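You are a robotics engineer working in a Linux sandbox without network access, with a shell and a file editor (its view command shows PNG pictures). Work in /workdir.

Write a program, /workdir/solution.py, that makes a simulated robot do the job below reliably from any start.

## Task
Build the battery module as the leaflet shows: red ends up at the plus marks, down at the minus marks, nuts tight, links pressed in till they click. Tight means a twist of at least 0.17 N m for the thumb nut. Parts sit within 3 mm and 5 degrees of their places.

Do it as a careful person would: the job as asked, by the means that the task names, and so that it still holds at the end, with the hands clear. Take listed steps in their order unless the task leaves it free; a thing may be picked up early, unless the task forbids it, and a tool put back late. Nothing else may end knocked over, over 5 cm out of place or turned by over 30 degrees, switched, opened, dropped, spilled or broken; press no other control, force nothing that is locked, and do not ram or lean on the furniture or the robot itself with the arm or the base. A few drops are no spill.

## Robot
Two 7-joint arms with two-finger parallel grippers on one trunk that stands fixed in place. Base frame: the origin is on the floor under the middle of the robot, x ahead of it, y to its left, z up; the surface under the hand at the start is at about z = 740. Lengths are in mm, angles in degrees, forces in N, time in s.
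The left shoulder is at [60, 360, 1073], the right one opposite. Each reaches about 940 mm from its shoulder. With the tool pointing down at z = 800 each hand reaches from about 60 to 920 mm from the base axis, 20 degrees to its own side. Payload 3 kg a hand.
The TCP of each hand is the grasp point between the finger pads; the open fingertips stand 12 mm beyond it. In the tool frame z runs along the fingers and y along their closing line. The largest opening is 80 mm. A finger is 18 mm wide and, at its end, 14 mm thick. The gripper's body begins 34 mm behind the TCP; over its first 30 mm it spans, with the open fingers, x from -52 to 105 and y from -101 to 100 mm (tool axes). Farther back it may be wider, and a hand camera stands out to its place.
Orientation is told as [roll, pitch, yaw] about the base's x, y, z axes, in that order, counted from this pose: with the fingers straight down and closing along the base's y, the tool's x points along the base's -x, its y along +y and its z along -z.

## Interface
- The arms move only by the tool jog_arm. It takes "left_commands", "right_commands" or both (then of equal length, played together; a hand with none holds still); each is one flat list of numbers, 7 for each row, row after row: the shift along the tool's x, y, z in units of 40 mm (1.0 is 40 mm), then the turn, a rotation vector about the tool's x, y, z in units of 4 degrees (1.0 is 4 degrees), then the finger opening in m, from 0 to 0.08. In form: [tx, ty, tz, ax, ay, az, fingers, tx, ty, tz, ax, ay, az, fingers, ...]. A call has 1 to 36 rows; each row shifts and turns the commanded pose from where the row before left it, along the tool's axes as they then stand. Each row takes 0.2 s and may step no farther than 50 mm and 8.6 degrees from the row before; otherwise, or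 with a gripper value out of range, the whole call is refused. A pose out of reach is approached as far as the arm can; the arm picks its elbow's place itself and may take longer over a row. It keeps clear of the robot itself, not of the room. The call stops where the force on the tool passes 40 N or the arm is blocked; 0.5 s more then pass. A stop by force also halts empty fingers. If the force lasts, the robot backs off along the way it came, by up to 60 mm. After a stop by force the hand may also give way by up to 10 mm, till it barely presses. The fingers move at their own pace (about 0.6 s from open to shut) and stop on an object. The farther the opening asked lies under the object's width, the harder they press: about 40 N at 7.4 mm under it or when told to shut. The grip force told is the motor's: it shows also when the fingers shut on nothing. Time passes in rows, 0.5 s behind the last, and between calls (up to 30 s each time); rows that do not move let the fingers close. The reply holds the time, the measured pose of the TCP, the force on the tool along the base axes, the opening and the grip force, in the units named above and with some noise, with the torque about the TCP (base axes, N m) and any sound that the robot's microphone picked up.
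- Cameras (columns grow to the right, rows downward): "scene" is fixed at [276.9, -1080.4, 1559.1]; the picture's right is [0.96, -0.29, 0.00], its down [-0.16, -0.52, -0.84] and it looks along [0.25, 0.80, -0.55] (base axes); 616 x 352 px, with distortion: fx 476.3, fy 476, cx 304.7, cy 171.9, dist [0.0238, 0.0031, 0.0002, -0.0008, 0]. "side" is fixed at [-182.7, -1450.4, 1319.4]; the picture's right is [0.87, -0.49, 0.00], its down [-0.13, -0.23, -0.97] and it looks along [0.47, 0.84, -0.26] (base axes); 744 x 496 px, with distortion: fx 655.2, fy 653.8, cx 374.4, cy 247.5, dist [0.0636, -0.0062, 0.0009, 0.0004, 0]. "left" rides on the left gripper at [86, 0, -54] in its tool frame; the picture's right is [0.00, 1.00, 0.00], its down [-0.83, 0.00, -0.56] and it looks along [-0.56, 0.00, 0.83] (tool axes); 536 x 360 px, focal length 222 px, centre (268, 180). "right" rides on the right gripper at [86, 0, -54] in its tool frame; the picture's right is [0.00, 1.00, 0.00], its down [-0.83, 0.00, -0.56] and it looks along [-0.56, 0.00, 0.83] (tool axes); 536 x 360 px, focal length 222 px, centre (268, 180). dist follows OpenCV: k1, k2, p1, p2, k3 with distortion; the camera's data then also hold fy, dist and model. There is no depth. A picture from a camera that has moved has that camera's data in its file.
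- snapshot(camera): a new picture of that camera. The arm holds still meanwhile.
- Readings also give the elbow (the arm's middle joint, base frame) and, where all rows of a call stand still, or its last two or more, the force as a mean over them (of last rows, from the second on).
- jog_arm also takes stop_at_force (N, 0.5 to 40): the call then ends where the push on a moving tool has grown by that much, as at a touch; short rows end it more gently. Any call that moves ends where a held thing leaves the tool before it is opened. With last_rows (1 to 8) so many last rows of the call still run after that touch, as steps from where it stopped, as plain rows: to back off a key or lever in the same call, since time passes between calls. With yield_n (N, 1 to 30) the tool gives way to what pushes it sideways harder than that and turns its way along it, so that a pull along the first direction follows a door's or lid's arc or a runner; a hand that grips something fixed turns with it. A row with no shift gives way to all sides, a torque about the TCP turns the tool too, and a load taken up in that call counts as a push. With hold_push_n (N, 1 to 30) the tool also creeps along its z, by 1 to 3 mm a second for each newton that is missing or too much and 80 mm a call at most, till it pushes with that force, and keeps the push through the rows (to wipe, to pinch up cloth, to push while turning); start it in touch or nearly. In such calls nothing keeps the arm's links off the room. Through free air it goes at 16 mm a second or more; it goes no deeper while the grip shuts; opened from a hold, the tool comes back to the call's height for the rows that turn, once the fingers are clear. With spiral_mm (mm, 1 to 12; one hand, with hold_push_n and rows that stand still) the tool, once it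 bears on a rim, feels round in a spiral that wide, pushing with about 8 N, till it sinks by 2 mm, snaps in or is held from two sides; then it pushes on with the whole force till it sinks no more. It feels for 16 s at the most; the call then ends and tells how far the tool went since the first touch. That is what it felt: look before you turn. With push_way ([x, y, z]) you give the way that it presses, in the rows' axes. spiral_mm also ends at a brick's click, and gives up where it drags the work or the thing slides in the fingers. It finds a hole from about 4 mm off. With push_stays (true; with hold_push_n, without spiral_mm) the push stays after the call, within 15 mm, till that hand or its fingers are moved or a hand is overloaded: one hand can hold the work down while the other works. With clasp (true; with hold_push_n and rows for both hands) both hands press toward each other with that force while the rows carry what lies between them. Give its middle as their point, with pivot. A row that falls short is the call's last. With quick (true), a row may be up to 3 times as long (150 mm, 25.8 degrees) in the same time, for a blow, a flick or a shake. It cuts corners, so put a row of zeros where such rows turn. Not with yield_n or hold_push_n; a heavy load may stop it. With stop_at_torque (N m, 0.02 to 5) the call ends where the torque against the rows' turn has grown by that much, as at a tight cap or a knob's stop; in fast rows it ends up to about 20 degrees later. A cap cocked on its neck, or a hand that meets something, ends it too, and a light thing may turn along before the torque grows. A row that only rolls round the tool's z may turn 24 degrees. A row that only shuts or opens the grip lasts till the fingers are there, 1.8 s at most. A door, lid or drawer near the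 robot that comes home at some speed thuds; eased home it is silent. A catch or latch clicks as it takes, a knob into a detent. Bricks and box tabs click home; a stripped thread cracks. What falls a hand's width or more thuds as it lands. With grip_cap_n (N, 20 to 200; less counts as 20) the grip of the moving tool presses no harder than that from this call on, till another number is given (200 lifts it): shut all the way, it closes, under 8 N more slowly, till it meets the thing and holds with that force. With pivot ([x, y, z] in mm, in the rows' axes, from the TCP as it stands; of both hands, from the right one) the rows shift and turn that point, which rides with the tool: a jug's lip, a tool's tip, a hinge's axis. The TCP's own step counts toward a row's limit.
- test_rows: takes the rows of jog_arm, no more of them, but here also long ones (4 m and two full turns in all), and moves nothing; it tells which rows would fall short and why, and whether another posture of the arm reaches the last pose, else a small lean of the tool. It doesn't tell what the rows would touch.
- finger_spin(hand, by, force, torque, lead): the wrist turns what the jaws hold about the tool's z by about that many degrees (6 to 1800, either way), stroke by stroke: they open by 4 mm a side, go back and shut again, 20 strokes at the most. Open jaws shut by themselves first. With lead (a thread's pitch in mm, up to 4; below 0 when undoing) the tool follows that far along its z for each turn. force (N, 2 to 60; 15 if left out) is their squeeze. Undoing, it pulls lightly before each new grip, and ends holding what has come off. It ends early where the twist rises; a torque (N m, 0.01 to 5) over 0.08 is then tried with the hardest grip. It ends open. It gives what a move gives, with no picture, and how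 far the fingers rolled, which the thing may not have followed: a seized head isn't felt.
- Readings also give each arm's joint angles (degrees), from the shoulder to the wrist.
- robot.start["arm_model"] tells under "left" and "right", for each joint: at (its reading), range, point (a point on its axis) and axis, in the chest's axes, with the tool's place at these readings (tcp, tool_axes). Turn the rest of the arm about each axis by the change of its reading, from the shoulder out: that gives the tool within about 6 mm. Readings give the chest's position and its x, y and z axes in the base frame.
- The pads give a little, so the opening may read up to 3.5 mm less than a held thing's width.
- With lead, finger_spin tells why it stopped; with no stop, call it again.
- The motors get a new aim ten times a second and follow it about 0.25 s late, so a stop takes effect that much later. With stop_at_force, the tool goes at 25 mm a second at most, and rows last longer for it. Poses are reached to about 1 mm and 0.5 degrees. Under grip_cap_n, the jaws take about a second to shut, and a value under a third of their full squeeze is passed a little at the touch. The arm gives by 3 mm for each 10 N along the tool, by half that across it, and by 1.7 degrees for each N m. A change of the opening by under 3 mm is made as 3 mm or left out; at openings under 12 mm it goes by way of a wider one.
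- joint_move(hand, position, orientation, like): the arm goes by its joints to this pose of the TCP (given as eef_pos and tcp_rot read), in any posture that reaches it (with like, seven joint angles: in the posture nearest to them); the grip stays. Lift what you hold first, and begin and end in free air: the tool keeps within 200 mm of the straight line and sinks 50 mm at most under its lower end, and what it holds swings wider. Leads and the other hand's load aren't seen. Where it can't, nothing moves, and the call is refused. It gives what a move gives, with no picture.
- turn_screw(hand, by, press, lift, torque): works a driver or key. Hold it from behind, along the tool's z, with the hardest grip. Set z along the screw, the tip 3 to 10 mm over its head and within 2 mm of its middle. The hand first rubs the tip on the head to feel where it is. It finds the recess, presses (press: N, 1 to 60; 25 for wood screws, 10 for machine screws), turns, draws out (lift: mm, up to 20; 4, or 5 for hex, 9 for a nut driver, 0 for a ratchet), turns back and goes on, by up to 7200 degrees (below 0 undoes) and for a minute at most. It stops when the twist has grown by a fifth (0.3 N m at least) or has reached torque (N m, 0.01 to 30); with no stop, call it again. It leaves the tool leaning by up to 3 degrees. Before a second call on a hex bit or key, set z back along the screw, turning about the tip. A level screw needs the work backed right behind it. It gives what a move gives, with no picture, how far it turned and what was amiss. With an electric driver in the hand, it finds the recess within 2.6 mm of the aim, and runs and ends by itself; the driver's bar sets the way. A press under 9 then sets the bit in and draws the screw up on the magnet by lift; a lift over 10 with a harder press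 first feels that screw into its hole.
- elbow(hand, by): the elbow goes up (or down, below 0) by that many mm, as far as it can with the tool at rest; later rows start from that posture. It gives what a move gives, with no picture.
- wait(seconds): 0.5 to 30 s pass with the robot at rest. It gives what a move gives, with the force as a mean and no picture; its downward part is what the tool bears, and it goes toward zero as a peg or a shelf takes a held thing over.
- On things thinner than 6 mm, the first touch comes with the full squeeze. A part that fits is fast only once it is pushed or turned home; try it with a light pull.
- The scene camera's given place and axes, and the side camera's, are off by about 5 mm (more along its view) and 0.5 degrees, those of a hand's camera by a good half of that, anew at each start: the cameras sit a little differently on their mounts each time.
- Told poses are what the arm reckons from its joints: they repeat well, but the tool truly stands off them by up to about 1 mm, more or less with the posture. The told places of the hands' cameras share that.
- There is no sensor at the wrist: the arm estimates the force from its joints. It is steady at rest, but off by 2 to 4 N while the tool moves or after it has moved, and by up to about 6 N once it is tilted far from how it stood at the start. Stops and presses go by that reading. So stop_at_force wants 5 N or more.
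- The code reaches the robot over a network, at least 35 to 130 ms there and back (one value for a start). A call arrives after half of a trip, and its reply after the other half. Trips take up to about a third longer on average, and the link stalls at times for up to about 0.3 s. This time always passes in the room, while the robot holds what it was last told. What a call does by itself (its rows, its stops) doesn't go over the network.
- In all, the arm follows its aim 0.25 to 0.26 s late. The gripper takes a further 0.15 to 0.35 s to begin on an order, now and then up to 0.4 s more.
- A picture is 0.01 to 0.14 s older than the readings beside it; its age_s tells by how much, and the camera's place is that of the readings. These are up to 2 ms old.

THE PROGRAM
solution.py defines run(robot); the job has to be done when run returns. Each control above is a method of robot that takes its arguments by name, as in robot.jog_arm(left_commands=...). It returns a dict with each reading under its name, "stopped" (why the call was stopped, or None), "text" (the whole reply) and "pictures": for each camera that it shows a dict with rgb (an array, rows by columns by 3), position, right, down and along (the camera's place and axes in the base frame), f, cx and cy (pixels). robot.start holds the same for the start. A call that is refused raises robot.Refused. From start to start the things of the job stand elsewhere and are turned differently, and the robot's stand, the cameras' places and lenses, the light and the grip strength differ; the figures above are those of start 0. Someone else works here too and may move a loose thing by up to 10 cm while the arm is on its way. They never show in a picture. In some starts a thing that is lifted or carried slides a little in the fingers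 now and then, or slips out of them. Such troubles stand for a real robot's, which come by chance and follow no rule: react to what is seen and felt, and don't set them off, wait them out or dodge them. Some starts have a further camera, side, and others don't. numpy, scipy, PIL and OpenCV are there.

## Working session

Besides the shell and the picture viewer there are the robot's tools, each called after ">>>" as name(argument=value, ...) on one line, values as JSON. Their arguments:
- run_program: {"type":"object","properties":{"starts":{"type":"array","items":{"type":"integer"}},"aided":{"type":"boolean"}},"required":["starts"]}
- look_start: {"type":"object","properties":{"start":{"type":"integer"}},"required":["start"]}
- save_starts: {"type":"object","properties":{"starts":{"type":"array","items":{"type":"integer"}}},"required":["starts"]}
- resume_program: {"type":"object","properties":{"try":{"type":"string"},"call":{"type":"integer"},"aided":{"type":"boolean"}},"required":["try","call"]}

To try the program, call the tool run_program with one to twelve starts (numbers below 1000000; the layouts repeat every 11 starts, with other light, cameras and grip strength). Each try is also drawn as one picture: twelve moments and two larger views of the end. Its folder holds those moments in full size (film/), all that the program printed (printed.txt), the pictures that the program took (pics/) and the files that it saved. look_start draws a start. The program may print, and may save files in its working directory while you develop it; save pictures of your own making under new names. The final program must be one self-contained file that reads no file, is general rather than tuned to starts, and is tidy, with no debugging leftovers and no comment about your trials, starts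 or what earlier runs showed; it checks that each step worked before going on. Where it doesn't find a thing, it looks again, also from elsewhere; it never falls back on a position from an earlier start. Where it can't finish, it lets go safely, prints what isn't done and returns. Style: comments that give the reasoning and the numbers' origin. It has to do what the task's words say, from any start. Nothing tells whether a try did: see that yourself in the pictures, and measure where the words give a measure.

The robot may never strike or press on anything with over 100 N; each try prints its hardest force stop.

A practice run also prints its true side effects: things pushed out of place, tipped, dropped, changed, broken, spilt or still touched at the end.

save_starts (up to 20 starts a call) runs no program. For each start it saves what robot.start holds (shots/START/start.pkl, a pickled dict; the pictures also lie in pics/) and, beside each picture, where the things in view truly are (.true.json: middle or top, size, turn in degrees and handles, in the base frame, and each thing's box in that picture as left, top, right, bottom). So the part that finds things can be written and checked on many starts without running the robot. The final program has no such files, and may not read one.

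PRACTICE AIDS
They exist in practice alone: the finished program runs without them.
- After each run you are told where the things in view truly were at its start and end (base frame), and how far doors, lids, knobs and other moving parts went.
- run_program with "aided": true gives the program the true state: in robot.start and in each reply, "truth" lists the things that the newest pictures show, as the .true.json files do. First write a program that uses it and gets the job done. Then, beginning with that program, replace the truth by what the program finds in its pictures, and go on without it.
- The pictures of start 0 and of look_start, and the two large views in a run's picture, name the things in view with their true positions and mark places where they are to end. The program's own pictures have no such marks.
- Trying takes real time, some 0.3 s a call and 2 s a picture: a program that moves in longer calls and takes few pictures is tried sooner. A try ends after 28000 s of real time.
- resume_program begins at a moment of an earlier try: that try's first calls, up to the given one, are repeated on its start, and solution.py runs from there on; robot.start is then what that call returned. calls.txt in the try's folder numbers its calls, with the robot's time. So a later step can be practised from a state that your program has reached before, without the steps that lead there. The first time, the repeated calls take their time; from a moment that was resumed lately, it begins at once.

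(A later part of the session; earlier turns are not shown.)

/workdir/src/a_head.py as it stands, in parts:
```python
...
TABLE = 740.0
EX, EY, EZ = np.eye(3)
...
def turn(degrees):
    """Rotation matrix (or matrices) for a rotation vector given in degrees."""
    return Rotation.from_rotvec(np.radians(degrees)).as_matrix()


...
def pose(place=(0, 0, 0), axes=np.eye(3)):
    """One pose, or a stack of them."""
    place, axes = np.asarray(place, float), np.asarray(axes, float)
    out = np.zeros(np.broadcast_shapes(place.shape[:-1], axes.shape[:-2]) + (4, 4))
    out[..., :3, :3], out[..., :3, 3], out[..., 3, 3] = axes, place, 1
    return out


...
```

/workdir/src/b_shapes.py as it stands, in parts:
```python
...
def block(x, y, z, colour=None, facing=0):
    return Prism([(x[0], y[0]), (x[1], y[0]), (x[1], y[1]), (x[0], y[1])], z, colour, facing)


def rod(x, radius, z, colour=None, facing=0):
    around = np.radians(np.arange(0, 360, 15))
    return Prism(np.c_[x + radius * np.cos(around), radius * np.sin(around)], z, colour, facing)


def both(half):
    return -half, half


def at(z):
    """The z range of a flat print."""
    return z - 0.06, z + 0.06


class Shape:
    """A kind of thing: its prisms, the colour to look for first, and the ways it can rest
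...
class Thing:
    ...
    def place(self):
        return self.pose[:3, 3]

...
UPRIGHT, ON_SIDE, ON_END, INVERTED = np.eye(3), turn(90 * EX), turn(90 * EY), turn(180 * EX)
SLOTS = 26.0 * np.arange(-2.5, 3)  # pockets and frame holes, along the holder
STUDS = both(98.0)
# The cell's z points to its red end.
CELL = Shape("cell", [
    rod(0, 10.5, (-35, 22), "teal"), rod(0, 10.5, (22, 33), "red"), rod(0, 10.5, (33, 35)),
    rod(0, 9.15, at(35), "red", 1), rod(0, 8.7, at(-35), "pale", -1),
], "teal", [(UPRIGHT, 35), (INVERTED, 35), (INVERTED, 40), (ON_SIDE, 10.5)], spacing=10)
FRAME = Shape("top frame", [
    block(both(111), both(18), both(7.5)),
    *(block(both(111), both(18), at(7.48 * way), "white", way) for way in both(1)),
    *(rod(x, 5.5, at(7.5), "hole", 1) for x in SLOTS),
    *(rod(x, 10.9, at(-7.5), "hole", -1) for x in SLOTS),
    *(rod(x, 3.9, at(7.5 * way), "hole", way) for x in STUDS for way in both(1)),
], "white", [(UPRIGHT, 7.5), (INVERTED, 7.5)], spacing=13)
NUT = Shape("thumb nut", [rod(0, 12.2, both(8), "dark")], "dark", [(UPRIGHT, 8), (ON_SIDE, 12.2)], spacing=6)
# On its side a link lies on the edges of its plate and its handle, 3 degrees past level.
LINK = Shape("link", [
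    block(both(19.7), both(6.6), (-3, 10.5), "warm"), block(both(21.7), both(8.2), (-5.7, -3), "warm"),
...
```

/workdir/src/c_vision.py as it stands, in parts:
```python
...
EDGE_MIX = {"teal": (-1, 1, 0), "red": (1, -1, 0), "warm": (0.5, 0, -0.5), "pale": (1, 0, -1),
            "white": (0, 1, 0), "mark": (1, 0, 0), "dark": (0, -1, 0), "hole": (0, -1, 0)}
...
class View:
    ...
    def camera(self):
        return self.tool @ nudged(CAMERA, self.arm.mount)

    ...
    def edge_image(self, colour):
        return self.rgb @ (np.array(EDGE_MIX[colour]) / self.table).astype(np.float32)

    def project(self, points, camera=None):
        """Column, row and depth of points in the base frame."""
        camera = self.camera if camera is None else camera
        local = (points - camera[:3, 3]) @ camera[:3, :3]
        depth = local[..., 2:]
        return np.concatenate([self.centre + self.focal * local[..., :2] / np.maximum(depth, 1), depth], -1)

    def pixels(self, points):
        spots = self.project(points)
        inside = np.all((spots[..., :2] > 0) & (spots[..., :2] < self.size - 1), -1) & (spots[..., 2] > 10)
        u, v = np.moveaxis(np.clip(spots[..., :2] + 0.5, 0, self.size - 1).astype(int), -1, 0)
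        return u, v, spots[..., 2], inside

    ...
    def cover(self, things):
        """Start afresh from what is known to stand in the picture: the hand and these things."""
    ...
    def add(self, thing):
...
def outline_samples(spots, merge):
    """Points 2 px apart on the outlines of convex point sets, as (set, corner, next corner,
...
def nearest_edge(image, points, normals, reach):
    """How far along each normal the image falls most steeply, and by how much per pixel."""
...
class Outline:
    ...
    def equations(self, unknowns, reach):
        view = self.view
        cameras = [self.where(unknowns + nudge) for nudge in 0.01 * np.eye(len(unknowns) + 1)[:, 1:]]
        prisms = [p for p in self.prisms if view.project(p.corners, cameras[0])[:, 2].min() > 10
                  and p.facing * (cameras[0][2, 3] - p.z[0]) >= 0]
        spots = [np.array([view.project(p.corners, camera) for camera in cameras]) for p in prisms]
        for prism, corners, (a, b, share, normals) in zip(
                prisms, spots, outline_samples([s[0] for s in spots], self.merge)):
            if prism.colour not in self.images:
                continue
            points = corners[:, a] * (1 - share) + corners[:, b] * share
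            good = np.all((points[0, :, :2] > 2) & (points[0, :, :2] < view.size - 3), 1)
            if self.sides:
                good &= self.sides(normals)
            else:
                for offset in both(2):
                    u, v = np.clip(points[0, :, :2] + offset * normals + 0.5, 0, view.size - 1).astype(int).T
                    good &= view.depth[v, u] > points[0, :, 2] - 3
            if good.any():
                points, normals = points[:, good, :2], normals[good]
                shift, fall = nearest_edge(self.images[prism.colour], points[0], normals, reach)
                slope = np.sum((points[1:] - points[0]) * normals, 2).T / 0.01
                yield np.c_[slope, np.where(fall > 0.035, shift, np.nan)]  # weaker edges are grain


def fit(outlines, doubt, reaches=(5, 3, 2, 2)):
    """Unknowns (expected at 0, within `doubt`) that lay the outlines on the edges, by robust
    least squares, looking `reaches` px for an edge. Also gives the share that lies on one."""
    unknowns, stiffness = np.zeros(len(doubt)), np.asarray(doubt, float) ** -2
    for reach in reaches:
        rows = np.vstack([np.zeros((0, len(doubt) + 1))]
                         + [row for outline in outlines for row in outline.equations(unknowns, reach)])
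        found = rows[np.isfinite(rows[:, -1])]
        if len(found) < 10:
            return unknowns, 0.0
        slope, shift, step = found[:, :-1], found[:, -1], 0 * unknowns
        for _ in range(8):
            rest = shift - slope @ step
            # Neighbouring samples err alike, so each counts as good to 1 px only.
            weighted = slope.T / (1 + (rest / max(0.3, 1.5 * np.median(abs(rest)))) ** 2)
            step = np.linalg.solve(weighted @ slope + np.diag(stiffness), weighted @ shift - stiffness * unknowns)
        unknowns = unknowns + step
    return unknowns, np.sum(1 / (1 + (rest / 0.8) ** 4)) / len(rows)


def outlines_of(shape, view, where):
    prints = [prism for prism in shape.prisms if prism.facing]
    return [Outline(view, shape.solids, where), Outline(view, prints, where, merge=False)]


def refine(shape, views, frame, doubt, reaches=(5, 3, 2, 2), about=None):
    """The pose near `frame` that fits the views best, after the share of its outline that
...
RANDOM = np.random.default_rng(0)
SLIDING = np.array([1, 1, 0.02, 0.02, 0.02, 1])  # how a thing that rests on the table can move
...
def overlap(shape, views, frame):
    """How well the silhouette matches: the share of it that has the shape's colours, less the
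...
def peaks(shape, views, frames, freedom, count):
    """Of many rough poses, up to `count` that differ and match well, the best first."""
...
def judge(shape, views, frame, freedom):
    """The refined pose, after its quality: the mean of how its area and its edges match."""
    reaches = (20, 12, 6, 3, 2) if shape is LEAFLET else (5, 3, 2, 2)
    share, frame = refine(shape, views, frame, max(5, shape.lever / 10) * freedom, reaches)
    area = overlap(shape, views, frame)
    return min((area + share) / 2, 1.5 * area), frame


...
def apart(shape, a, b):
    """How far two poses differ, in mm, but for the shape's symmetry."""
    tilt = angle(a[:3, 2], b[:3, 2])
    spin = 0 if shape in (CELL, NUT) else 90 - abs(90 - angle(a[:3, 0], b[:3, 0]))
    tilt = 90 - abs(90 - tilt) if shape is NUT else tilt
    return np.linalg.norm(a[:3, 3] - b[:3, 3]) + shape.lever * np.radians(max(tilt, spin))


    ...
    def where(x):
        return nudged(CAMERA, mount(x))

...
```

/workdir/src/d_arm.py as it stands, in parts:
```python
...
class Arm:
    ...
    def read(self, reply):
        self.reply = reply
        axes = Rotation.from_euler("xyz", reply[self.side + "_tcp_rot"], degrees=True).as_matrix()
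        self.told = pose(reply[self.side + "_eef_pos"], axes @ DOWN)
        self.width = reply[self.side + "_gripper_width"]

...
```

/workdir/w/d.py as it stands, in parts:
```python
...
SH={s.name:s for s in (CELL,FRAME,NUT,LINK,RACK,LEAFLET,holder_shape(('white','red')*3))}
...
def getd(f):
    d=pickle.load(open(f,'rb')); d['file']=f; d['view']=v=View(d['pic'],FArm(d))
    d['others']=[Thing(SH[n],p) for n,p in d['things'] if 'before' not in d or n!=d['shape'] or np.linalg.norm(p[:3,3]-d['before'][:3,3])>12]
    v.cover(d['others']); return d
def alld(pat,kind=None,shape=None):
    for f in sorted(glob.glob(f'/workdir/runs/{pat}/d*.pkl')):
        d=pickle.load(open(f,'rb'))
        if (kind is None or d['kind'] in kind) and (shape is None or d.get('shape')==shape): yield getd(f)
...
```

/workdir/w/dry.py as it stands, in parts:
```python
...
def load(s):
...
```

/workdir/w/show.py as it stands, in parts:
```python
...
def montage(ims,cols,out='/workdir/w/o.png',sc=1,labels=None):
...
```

View /workdir/w/o.png

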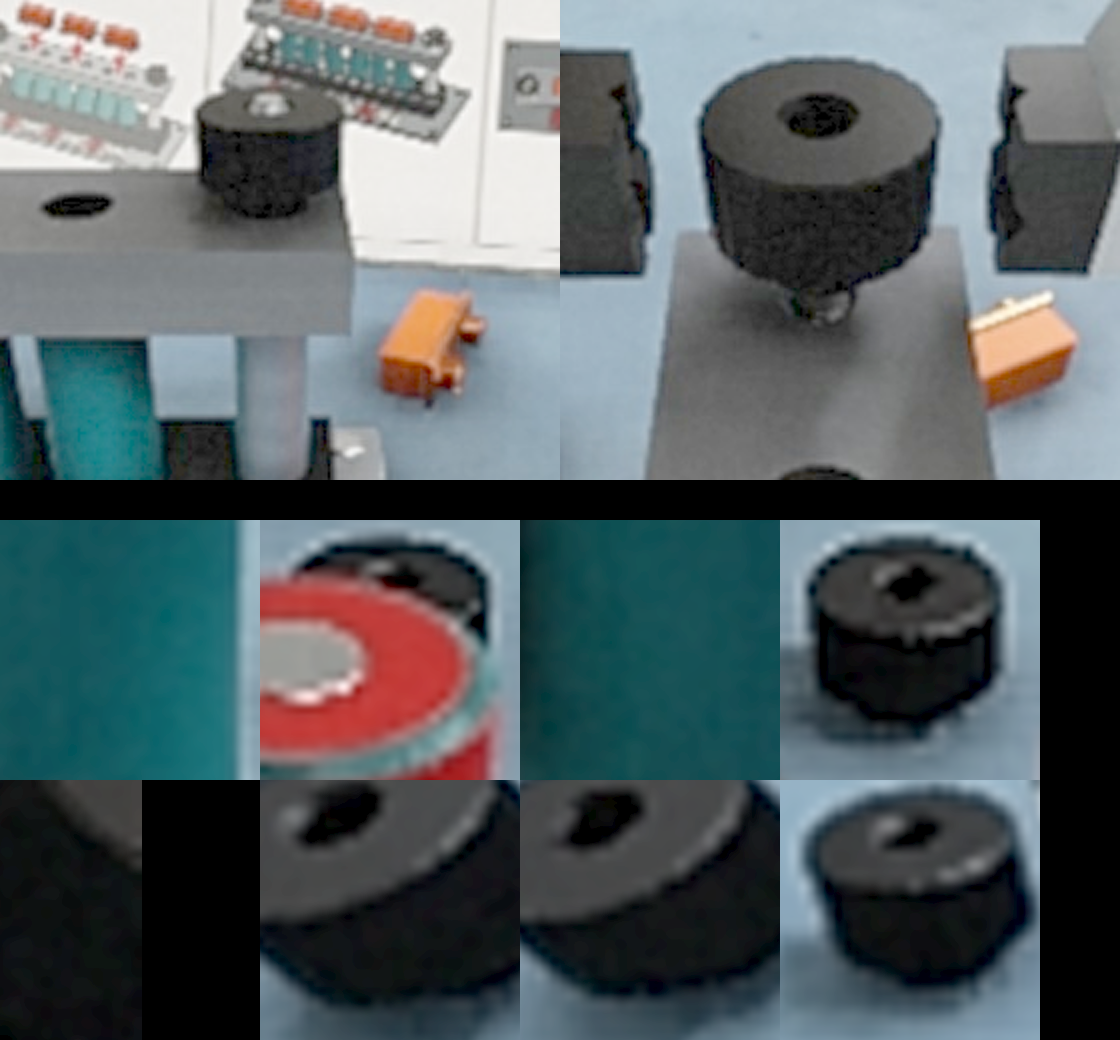

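```bash
cd /workdir; export OMP_NUM_THREADS=1 OPENBLAS_NUM_THREADS=1
cat > w/pf.py <<'E'
exec(open('/workdir/w/d.py').read())
def eqs(view,make,frame,about,p,x,reach,bias):
    """rows: d/dx(6), d/dp, d/dbias, shift"""
    local=np.linalg.inv(about)@frame
    def cam(x): return np.linalg.inv(about@pose(x[:3],turn(x[3:]))@local)@view.camera
    P=[make(p)]+[make(p+0.01*e) for e in np.eye(len(p))]; C=[cam(x+0.01*e) for e in np.eye(7)[:,1:]]
    out=[]
    for merge in (True,False):
        idx=[k for k,q in enumerate(P[0]) if bool(q.facing)!=merge and view.project(q.corners,C[0])[:,2].min()>10 and q.facing*(C[0][2,3]-q.z[0])>=0]
        spots=[np.array([view.project(P[0][k].corners,c) for c in C]+[view.project(Q[k].corners,C[0]) for Q in P[1:]]) for k in idx]
        for k,corners,(a,b,share,normals) in zip(idx,spots,outline_samples([s[0] for s in spots],merge)):
            col=P[0][k].colour
            if col not in EDGE_MIX: continue
            pts=corners[:,a]*(1-share)+corners[:,b]*share
            good=np.all((pts[0,:,:2]>2)&(pts[0,:,:2]<view.size-3),1)
            for o in both(2):
                u,v=np.clip(pts[0,:,:2]+o*normals+0.5,0,view.size-1).astype(int).T; good&=view.depth[v,u]>pts[0,:,2]-3
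            if good.any():
                pts,n=pts[:,good,:2],normals[good]
                sh,fall=nearest_edge(view.edge_image(col),pts[0],n,reach)
                sl=np.sum((pts[1:]-pts[0])*n,2).T/0.01
                B=np.array([[col==c for c in bias]]*len(n),float).reshape(len(n),-1)
                out.append(np.c_[sl,B,sh][fall>0.035])
    return np.vstack(out) if out else np.zeros((0,7+len(p)+len(bias)))
def pfit(obs,make,p0,pd,bias=(),reaches=(5,4,3,2,2)):
    """obs: (view,frame,about,doubt)"""
    p=np.array(p0,float); X=np.zeros((len(obs),6)); n=len(p)+len(bias)
    for reach in reaches:
        R=[eqs(v,make,f,ab,p,x,reach,bias) for (v,f,ab,_),x in zip(obs,X)]
        A=np.zeros((sum(map(len,R)),6*len(obs)+n)); y=np.concatenate([r[:,-1] for r in R]); k=0
        for i,r in enumerate(R): A[k:k+len(r),6*i:6*i+6]=r[:,:6]; A[k:k+len(r),-n:]=r[:,6:-1]; k+=len(r)
        S=np.r_[np.concatenate([o[3] for o in obs]),pd,[0.5]*len(bias)]**-2.; cur=np.r_[X.ravel(),p-p0,np.zeros(len(bias))]; st=0*cur
        for _ in range(8):
            rest=y-A@st; W=A.T/(1+(rest/max(.3,1.5*np.median(abs(rest))))**2); H=W@A+np.diag(S); st=np.linalg.solve(H,W@y-S*cur)
        X+=st[:-n].reshape(-1,6); p+=st[-n:][:len(p)]
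    print('p',p,'+-',np.sqrt(np.diag(np.linalg.inv(H)))[-n:],'bias',st[-n:][len(p):],'med',np.median(abs(rest)).round(2),len(y))
    return p,X
E
cat > w/t.py <<'E'
exec(open('/workdir/w/pf.py').read())
# nut
obs=[]
mk=lambda p:[rod(0,p[0],(p[1],p[2]),'dark'),rod(0,p[3],(-8.5,p[1]),'dark')]
sh=Shape('n',mk([12.2,-3.5,8.5,6.5]),'dark',[(UPRIGHT,8.5)])
for d in alld('010_*',('close',),'thumb nut'):
    v=d['view']; f=d['after']; c=v.camera[:3,3]; xy=c+(f[:3,3]-c)*(751-c[2])/(f[2,3]-c[2])
    _,f=refine(sh,[v],pose([*xy[:2],748.5]),5*SLIDING,(8,5,3,2)); obs.append((v,f,pose(f[:3,3]),np.array([3,3,.3,.1,.1,.1])))
for d in alld('010_start9',('check','load','close')):
    v=d['view']
    for t in d['others']:
        if t.shape is NUT and v.pixels(t.place)[3] and np.linalg.norm(t.place-v.camera[:3,3])<300 and d['kind']!='load' and d['shape']!='thumb nut':
            v.cover([o for o in d['others'] if o is not t]); s,f=refine(sh,[v],pose([*t.place[:2],748.5]),5*SLIDING)
            if s>.6: obs.append((v,f,pose(f[:3,3]),np.array([3,3,.3,.1,.1,.1])))
print(len(obs)); pfit(obs,mk,[12.2,-3.5,8.5,6.5],[1,2,2,1]); pfit(obs,mk,[12.2,-3.5,8.5,6.5],[1,2,2,1],('dark',))
# cell
mk=lambda p:[rod(0,p[0],(-35+p[1],p[2]),'teal'),rod(0,p[3],(p[2],33),'red'),rod(0,10.5,(33,35)),rod(0,p[4],at(35+p[5]),'red',1),rod(0,p[6],at(-35+p[7]),'pale',-1)]
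p0=[10.5,0,22,10.5,9.15,0,8.7,0]
obs=[];kinds=[]
for d in alld('010_*',('close','check'),'cell'):
    v=d['view']; f=d['after']; up=f[2,2]>0
    z=789 if d['kind']=='check' else 775 if up else 780
    if not up and abs(f[2,3]-z)>3: continue
    f=pose([*f[:2,3],z],UPRIGHT if up else INVERTED); obs.append((v,f,pose(f[:3,3]),np.array([3,3,.3,.2,.2,.1])));kinds.append(d['kind'])
print(len(obs)); pfit(obs,mk,p0,[1]*8); p,X=pfit(obs,mk,p0,[1]*8,('teal','red','pale'))
# frame
mk=lambda p:[*(block(both(p[0]),both(p[1]),at(p[2]),'white',1),),*(rod(x,p[3],at(p[2]),'hole',1) for x in SLOTS),*(rod(x,p[4],at(p[2]),'hole',1) for x in STUDS)]
obs=[]
for d in alld('010_*',('close','check'),'top frame'):
    v=d['view']; f=d['after']; print(d['kind'],f[:3,3])
    if d['kind']=='check': f=pose([*f[:2,3],823],turn(90*EZ))
    obs.append((v,f,pose(f[:3,3]),np.array([3,3,.3,.1,.1,1])))
pfit(obs,mk,[111,18,7.5,5.8,3.9],[1]*5); p,X=pfit(obs,mk,[111,18,7.5,5.8,3.9],[1]*5,('white','hole')); print(X)
E
python3 w/t.py; python3 - <<'E'
import json,glob
seen=set()
for f in glob.glob('/workdir/shots/[01]/pics/*.true.json'):
    for t in json.load(open(f))['things']:
        if t['name'] not in seen: seen.add(t['name']); print({k:v for k,v in t.items() if k!='box'})
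E
```

```text
17
p [12.17 -3.    8.13  6.64] +- [0.07 0.53 0.47 0.84] bias [] med 0.15 1079
p [12.13 -3.03  8.06  6.59] +- [0.19 0.56 0.56 0.87 0.37] bias [0.08] med 0.15 1072
32
p [10.32  0.31 23.27 10.92  9.06 -0.39  8.42  0.54] +- [0.03 0.25 0.81 0.06 0.03 0.17 0.04 0.28] bias [] med 0.17 3162
p [10.68  0.37 22.33 10.88  9.01 -0.3   8.49  0.68] +- [0.18 0.25 0.96 0.14 0.15 0.17 0.19 0.28 0.29 0.22 0.29] bias [-0.53  0.07 -0.08] med 0.16 3173
close [534.13 -29.79 747.72]
check [ 720.82 -100.57  823.06]
close [482.85 -73.95 747.04]
close [499.26 -53.82 747.3 ]
check [669.31  -1.23 822.6 ]
close [483.85 -13.66 747.12]
close [485.88 -19.67 747.43]
check [669.95   0.12 822.86]
p [110.97  18.07   7.14   6.3    4.74] +- [0.3  0.03 0.16 0.02 0.08] bias [] med 0.12 2320
p [111.    18.06   7.12   6.52   4.86] +- [0.34 0.07 0.16 0.06 0.08 0.13 0.1 ] bias [ 0.03 -0.42] med 0.1 2357
[[ 0.79  0.67 -0.   -0.03  0.04 -0.  ]
 [ 0.03  1.16  0.03 -0.01  0.    0.04]
 [ 0.37  0.46  0.14 -0.06  0.05 -0.  ]
 [ 0.64  0.81 -0.03 -0.02  0.01  0.  ]
 [ 0.    0.    0.    0.    0.    0.  ]
 [ 0.    0.    0.    0.    0.    0.  ]
 [-0.26  1.02 -0.16 -0.02 -0.01 -0.  ]
 [ 0.    0.    0.    0.    0.    0.  ]]
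{'name': 'lithium cell', 'centre': [820.0, 248.0, 775.0], 'size': [21.0, 21.0, 70.0], 'yaw': 160.0, 'tilt': 0, 'foot_top_z': [740.0, 810.0]}
{'name': 'top frame', 'centre': [534.0, -29.0, 747.0], 'size': [222.0, 36.0, 15.0], 'yaw': 40.0, 'tilt': 0, 'foot_top_z': [740.0, 755.0]}
{'name': 'thumb nut', 'centre': [575.0, -384.0, 748.0], 'size': [25.0, 25.0, 17.0], 'yaw': -82.0, 'tilt': 0, 'foot_top_z': [740.0, 757.0]}
{'name': 'cell link', 'centre': [652.0, -283.0, 748.0], 'size': [44.0, 16.0, 23.0], 'yaw': -161.0, 'tilt': 92, 'foot_top_z': [739.0, 756.0]}
{'name': 'leaflet', 'centre': [874.0, -62.0, 873.0], 'size': [420.0, 193.0, 265.0], 'yaw': -96.0, 'tilt': 0, 'foot_top_z': [740.0, 1005.0]}
```

```bash
cd /workdir; export OMP_NUM_THREADS=1 OPENBLAS_NUM_THREADS=1
python3 - <<'E'
p='src/b_shapes.py'; s=open(p).read()
a=s.index('CELL = Shape'); b=s.index('# On its side a link')
s=s[:a]+'''CELL = Shape("cell", [
    rod(0, 10.5, (-35, 22.5), "teal"), rod(0, 10.8, (22.5, 33), "red"), rod(0, 10.5, (33, 35)),
    rod(0, 9.05, at(35), "red", 1), rod(0, 8.45, at(-35), "pale", -1),
], "teal", [(UPRIGHT, 35), (INVERTED, 35), (INVERTED, 40), (ON_SIDE, 10.5)], spacing=10)
FRAME = Shape("top frame", [
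    block(both(111), both(18), both(7.3)),
    *(block(both(111), both(18), at(7.28 * way), "white", way) for way in both(1)),
    *(rod(x, 6.35, at(7.3), "hole", 1) for x in SLOTS),
    *(rod(x, 10.9, at(-7.3), "hole", -1) for x in SLOTS),
    *(rod(x, 4.7, at(7.3 * way), "hole", way) for x in STUDS for way in both(1)),
], "white", [(UPRIGHT, 7.3), (INVERTED, 7.3)], spacing=13)
NUT = Shape("thumb nut", [rod(0, 12.15, (-2.8, 8.3), "dark"), rod(0, 6.6, (-8.3, -2.8), "dark")],
            "dark", [(UPRIGHT, 8.3), (ON_SIDE, 12.15), (INVERTED, 8.3)], spacing=6)
'''+s[b:]
open(p,'w').write(s)
p='src/c_vision.py'; s=open(p).read()
s=s.replace("""                yield np.c_[slope, np.where(fall > 0.035, shift, np.nan)]  # weaker edges are grain""",
"""                yield np.c_[slope, np.ones(len(shift)), np.where(fall > 0.035, shift, np.nan)]  # weaker: grain""")
a=s.index('def fit('); b=s.index('def outlines_of')
s=s[:a]+'''def fit(outlines, doubt, reaches=(5, 3, 2, 2)):
    """Unknowns (expected at 0, within `doubt`) that lay the outlines on the edges, by robust
    least squares, looking `reaches` px for an edge. Also gives the share that lies on one.
    Light and blur move all edges in or out by some 0.4 px; that is one more unknown."""
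    unknowns, stiffness = np.zeros(len(doubt)), np.r_[doubt, 0.4] ** -2.0
    for reach in reaches:
        rows = np.vstack([np.zeros((0, len(doubt) + 2))]
                         + [row for outline in outlines for row in outline.equations(unknowns, reach)])
        found = rows[np.isfinite(rows[:, -1])]
        if len(found) < 10:
            return unknowns, 0.0
        slope, shift, step = found[:, :-1], found[:, -1], 0 * stiffness
        for _ in range(8):
            rest = shift - slope @ step
            # Neighbouring samples err alike, so each counts as good to 1 px only.
            weighted = slope.T / (1 + (rest / max(0.3, 1.5 * np.median(abs(rest)))) ** 2)
            step = np.linalg.solve(weighted @ slope + np.diag(stiffness),
                                   weighted @ shift - stiffness * np.r_[unknowns, 0])
        unknowns = unknowns + step[:-1]
    return unknowns, np.sum(1 / (1 + (rest / 0.8) ** 4)) / len(rows)


'''+s[b:]
s=s.replace("""    tilt = 90 - abs(90 - tilt) if shape is NUT else tilt\n""","")
open(p,'w').write(s)
E
cat > w/t.py <<'E'
exec(open('/workdir/w/d.py').read())
for d in alld(sys.argv[1],('close',)):
    v=d['view']; sh=SH[d['shape']]; t=time.time(); res=[]
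    for axes,h in sh.rests:
        S=Shape.__new__(Shape); S.__dict__=dict(sh.__dict__)
        places=np.c_[d['before'][:2,3]+3*RANDOM.normal(size=(300,2)),np.full(300,TABLE+h)]
        fr=pose(places,turn(RANDOM.uniform(0,360,(300,1))*EZ)@axes); best=(0,0,0)
        for area,f in peaks(sh,[v],fr,SLIDING,3)[:2]:
            q,f=judge(sh,[v],f,SLIDING); best=max(best,(round(q,2),round(overlap(sh,[v],f),2),f[:3,3]),key=first)
        res.append(best)
    print(d['file'][-15:-4],sh.name[-5:],d['before'][:3,3].round(),' | '.join('%.2f a%.2f'%r[:2] for r in res),max(res,key=first)[2])
E
(python3 w/t.py 010_start[49] > w/l1.txt & python3 w/t.py 010_start0 > w/l2.txt; wait); cat w/l1.txt w/l2.txt | sed 's/start//' | awk '!/ nut /||NR%2==0'
```

```text
4/d009 cell [762.  29. 775.] 0.77 a0.75 | 0.35 a0.41 | 0.33 a0.39 | 0.27 a0.35 [760.84  27.78 775.  ]
4/d012 cell [762. 138. 775.] 0.74 a0.73 | 0.43 a0.41 | 0.41 a0.40 | 0.31 a0.42 [761.02 137.37 775.  ]
4/d015 cell [524. 125. 775.] 0.79 a0.77 | 0.39 a0.46 | 0.41 a0.39 | 0.34 a0.45 [523.63 124.08 774.9 ]
4/d018 cell [700. 194. 780.] 0.26 a0.33 | 0.71 a0.70 | 0.72 a0.68 | 0.39 a0.26 [699.25 193.15 779.99]
4/d021 cell [590. 194. 780.] 0.19 a0.15 | 0.90 a0.81 | 0.85 a0.78 | 0.38 a0.32 [589.55 189.2  774.97]
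4/d024 cell [699. 278. 780.] 0.55 a0.39 | 0.84 a0.75 | 0.81 a0.75 | 0.00 a0.00 [699.07 272.37 775.01]
4/d027 frame [501. -52. 747.] 0.49 a0.32 | 0.39 a0.37 [499.28 -52.94 747.16]
4/d034 frame [500. -53. 748.] 0.88 a0.78 | 0.47 a0.53 [499.87 -53.06 747.24]
4/d039 b nut [ 540. -161.  746.] 0.93 a0.87 | 0.72 a0.85 | 0.92 a0.86 [ 539.88 -165.97  748.23]
9/d009 cell [583.  78. 775.] 0.77 a0.77 | 0.30 a0.41 | 0.43 a0.37 | 0.29 a0.39 [583.7   78.05 774.78]
9/d012 cell [752.  -4. 775.] 0.79 a0.78 | 0.47 a0.46 | 0.43 a0.44 | 0.39 a0.54 [752.61  -3.73 774.87]
9/d015 cell [414. 212. 775.] 0.79 a0.77 | 0.41 a0.48 | 0.46 a0.40 | 0.35 a0.46 [414.68 210.98 775.05]
9/d018 cell [699. 194. 780.] 0.49 a0.33 | 0.78 a0.72 | 0.77 a0.69 | 0.30 a0.23 [696.69 190.98 774.94]
9/d021 cell [589. 194. 778.] 0.54 a0.37 | 0.90 a0.81 | 0.87 a0.79 | 0.35 a0.29 [589.68 190.24 775.15]
9/d024 cell [700. 278. 780.] 0.54 a0.39 | 0.86 a0.76 | 0.83 a0.74 | 0.00 a0.00 [699.63 273.12 774.82]
9/d027 frame [479.   7. 746.] 0.53 a0.35 | 0.38 a0.33 [485.1  -18.62 747.28]
9/d034 frame [485. -19. 747.] 0.87 a0.79 | 0.25 a0.40 [485.7  -18.82 747.45]
9/d037 b nut [ 757. -336.  748.] 0.91 a0.86 | 0.79 a0.85 | 0.90 a0.85 [ 757.13 -336.9   748.31]
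0/d009 cell [790.  31. 775.] 0.81 a0.78 | 0.36 a0.43 | 0.35 a0.40 | 0.29 a0.36 [790.09  34.39 774.99]
0/d017 cell [720. -34. 789.] 0.61 a0.62 | 0.49 a0.58 | 0.51 a0.59 | 0.19 a0.13 [727.72 -20.51 775.01]
0/d020 cell [819. 129. 775.] 0.81 a0.80 | 0.55 a0.53 | 0.50 a0.52 | 0.36 a0.47 [818.74 128.98 775.08]
0/d023 cell [821. 248. 775.] 0.87 a0.84 | 0.53 a0.55 | 0.41 a0.42 | 0.32 a0.36 [820.92 247.28 774.85]
0/d026 cell [751.  93. 780.] 0.31 a0.41 | 0.81 a0.73 | 0.80 a0.73 | 0.40 a0.53 [754.43  88.92 774.98]
0/d029 cell [641.  92. 780.] 0.32 a0.40 | 0.81 a0.74 | 0.79 a0.72 | 0.34 a0.40 [640.82  88.44 774.97]
0/d031 cell [751. 177. 780.] 0.31 a0.35 | 0.79 a0.74 | 0.78 a0.74 | 0.42 a0.52 [755.82 174.79 774.97]
0/d034 cell [380.   0. 774.] 0.50 a0.48 | 0.83 a0.82 | 0.80 a0.75 | 0.36 a0.47 [379.11   0.68 774.99]
0/d037 frame [535. -29. 747.] 0.87 a0.74 | 0.59 a0.66 [534.89 -29.13 747.63]
0/d040 b nut [ 814. -242.  748.] 0.80 a0.76 | 0.59 a0.66 | 0.72 a0.69 [ 813.95 -242.04  748.28]
0/d043 b nut [ 581. -200.  742.] 0.93 a0.89 | 0.81 a0.87 | 0.89 a0.81 [ 580.5  -207.01  748.14]
0/d047 b nut [ 580. -200.  747.] 0.92 a0.85 | 0.64 a0.77 | 0.88 a0.78 [ 580.34 -206.18  748.15]
0/d050 b nut [ 581. -199.  742.] 0.93 a0.89 | 0.67 a0.82 | 0.88 a0.80 [ 581.06 -206.17  748.02]
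0/d058 b nut [ 588. -207.  743.] 0.94 a0.89 | 0.67 a0.82 | 0.88 a0.82 [ 580.76 -206.5   748.34]
0/d067 b nut [ 580. -200.  747.] 0.92 a0.85 | 0.65 a0.80 | 0.85 a0.77 [ 579.98 -207.72  748.16]
```

```bash
cd /workdir; export OMP_NUM_THREADS=1 OPENBLAS_NUM_THREADS=1
cat >> w/d.py <<'E'
def classim(v):
    col={'teal':(200,200,0),'red':(0,0,255),'orange':(0,160,255),'pale':(170,170,170),'white':(85,85,85),'dark':(160,0,160),'table':(70,30,0)}
    im=sum(v.classes[k][...,None]*np.array(c) for k,c in col.items())
    return cv2.rotate(np.clip(im,0,255).astype(np.uint8),cv2.ROTATE_180)
E
cat > w/t.py <<'E'
exec(open('/workdir/w/d.py').read())
ims=[]
for f in ('010_start4/d027','010_start4/d034','010_start9/d036','010_start9/d002'):
    d=getd(f'/workdir/runs/{f}.pkl'); ims+=[bgr(d['view'].rgb),classim(d['view'])]
montage(ims,4,sc=0.62)
E
python3 w/t.py; grep -a "cand top" runs/010_start9/log.txt
```

```text
  16.6      cand top frame 0.75 (array([478.5,   6.6, 746.3]), 0) True
 214.9      cand top frame 0.9 (array([485.4, -19.1, 747.1]), 0) True
```

View /workdir/w/o.png

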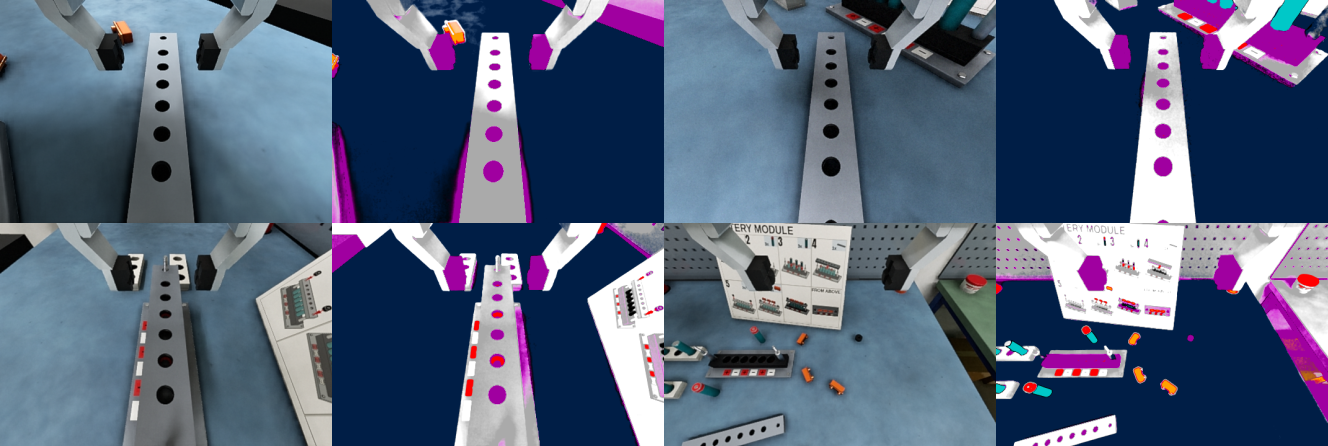

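```bash
cd /workdir; export OMP_NUM_THREADS=1 OPENBLAS_NUM_THREADS=1; grep -a -B4 "fit_in top" runs/010_start[49]/log.txt | cut -c24-220; grep -a "go l" runs/010_start9/log.txt | sed -n 12,28p | cut -c1-200
```

```text
- 271.3     go r [670.1   0.6 871.6] [ 0. -1. 90.] miss [ 0.1 -0.2  0.1 -0.1 -0.2 -0. ] w 35.9 F [-0. -1.  2.]   
- 272.2     go r [670.4   0.9 867.2] [ 1. -1. 90.] miss [ 0.4  0.1 -0.3 -0.   0.3 -0. ] w 35.9 F [ 2. -1.  0.]   
- 273.2     go r [670.2   0.9 864.2] [ 1. -1. 90.] miss [ 0.2  0.1 -0.3 -0.   0.3 -0. ] w 35.9 F [ 2. -0.  2.]   
- 275.8     go r [669.7   0.1 840.9] [ 1. -0. 90.] miss [-0.3 -0.7 17.4 -0.5  0.3 -0.2] w 35.9 F [ 1. -0.  1.] {'stop_at_force': 8} stopped in row 10 (right hand): the force on the tool changed by 
: 275.8   fit_in top frame left 14.4 [-0.34 -0.74] clock: 275.8

- 242.3     go r [669.3   0.6 870.8] [-1. -1. 90.] miss [-0.1 -0.5 -0.3  0.1 -0.1 -0.1] w 35.8 F [ 0. -1.  0.]   
- 243.2     go r [669.4   0.6 867.7] [-1. -1. 90.] miss [ 0.  -0.5  0.6  0.1 -0.1 -0.1] w 35.8 F [-0. -1.  0.]   
- 244.2     go r [669.4   0.8 864.4] [-1. -1. 90.] miss [ 0.  -0.3  0.3  0.1 -0.1 -0.1] w 35.8 F [-0. -0.  1.]   
- 246.8     go r [669.7   0.1 839. ] [-0. -1. 90.] miss [ 0.3 -1.  15.9  0.1  0.2 -0.2] w 35.8 F [ 1. -1.  2.] {'stop_at_force': 8} stopped in row 10 (right hand): the force on the tool changed by 
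: 246.8   fit_in top frame left 12.9 [ 0.32 -0.96] clock: 246.8
  66.8     go l [583.7  77.9 804.3] [  -0.    6. -114.] miss [ 0.  -0.1  0.2 -0.   0.   0.4] w 20.4 F [ 0. -1.  2.]   
  70.2     go l [669.5  66.  850. ] [  1.   6. -90.] miss [ 0.5  0.5  0.2  0.1 -0.4 -0.1] w 20.4 F [ 1.  1. -0.]   
  71.2     go l [668.4  67.5 846.5] [  1.   7. -90.] miss [-0.6  0.3 -0.9 -0.2  0.1 -0. ] w 20.4 F [ 1. -0.  1.]   
  72.2     go l [669.   66.9 843.1] [  1.   8. -90.] miss [ 0.  -0.3 -0.3  0.2 -0.3  0. ] w 20.4 F [0. 0. 1.]   
  73.1     go l [669.1  67.  840.8] [  1.   8. -90.] miss [ 0.1 -0.2  0.4  0.2 -0.3  0. ] w 20.4 F [0. 0. 1.]   
  75.3     go l [669.5  66.2 818.3] [  0.   7. -90.] miss [ 0.5 -1.   0.9 -0.4  0.2 -0. ] w 20.4 F [-1. -2.  3.] {'stop_at_force': 8}  
  76.8     go l [669.   67.  817.5] [  1.   8. -90.] miss [-0.2  0.3 -0.3  0.3  0.  -0. ] w 29.4 F [2. 0. 0.]   
  77.7     go l [668.9  67.2 837.1] [  1.   8. -90.] miss [-0.2  0.4 -0.6  0.1  0.  -0.1] w 29.4 F [1. 0. 1.]   
  78.7     go l [669.4  66.9 862.2] [  1.   7. -90.] miss [ 0.4 -0.1 -0.2 -0.   0.   0. ] w 29.4 F [-0. -1. -0.]   
  80.8     go l [752.3  -4.3 848.2] [ -0. -12. -65.] miss [ 0.4  0.1 -0.8  0.1  0.3  0.1] w 37.5 F [ 1.  0. -1.]   
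  82.0     go l [752.8  -3.6 849.5] [  0. -12. -65.] miss [ 0.1  0.3  0.6 -0.1 -0.3 -0.1] w 37.5 F [ 1. -1. -0.]   
  83.3     go l [752.6  -3.9 828.8] [  0. -12. -65.] miss [-0.1 -0.  -0.1 -0.  -0.3 -0.1] w 37.5 F [ 1. -1.  0.] {'stop_at_force': 10}  
  84.9     go l [752.5  -4.4 804.2] [ -0. -12. -64.] miss [-0.2 -0.5  0.3 -0.1  0.3  0.2] w 37.5 F [-0. -1.  1.] {'stop_at_force': 10}  
  86.4     go l [752.6  -4.3 804.2] [ -0. -12. -64.] miss [-0.  -0.2  0.1 -0.   0.1  0.1] w 20.4 F [ 0. -1.  1.]   
  90.0     go l [668.9  13.8 848.9] [   0.  -11. -135.] miss [-0.   0.4 -0.4  0.1 -0.1  0.3] w 20.4 F [-0. -1.  0.]   
  91.2     go l [670.3  14.6 846.2] [   0.  -10. -135.] miss [ 0.3  0.   0.   0.  -0.2 -0.2] w 20.4 F [ 1. -2.  0.]   
  92.1     go l [670.2  14.7 842.6] [   0.  -10. -135.] miss [ 0.2  0.1  0.4  0.  -0.2 -0.2] w 20.4 F [ 1. -1.  2.]   
```

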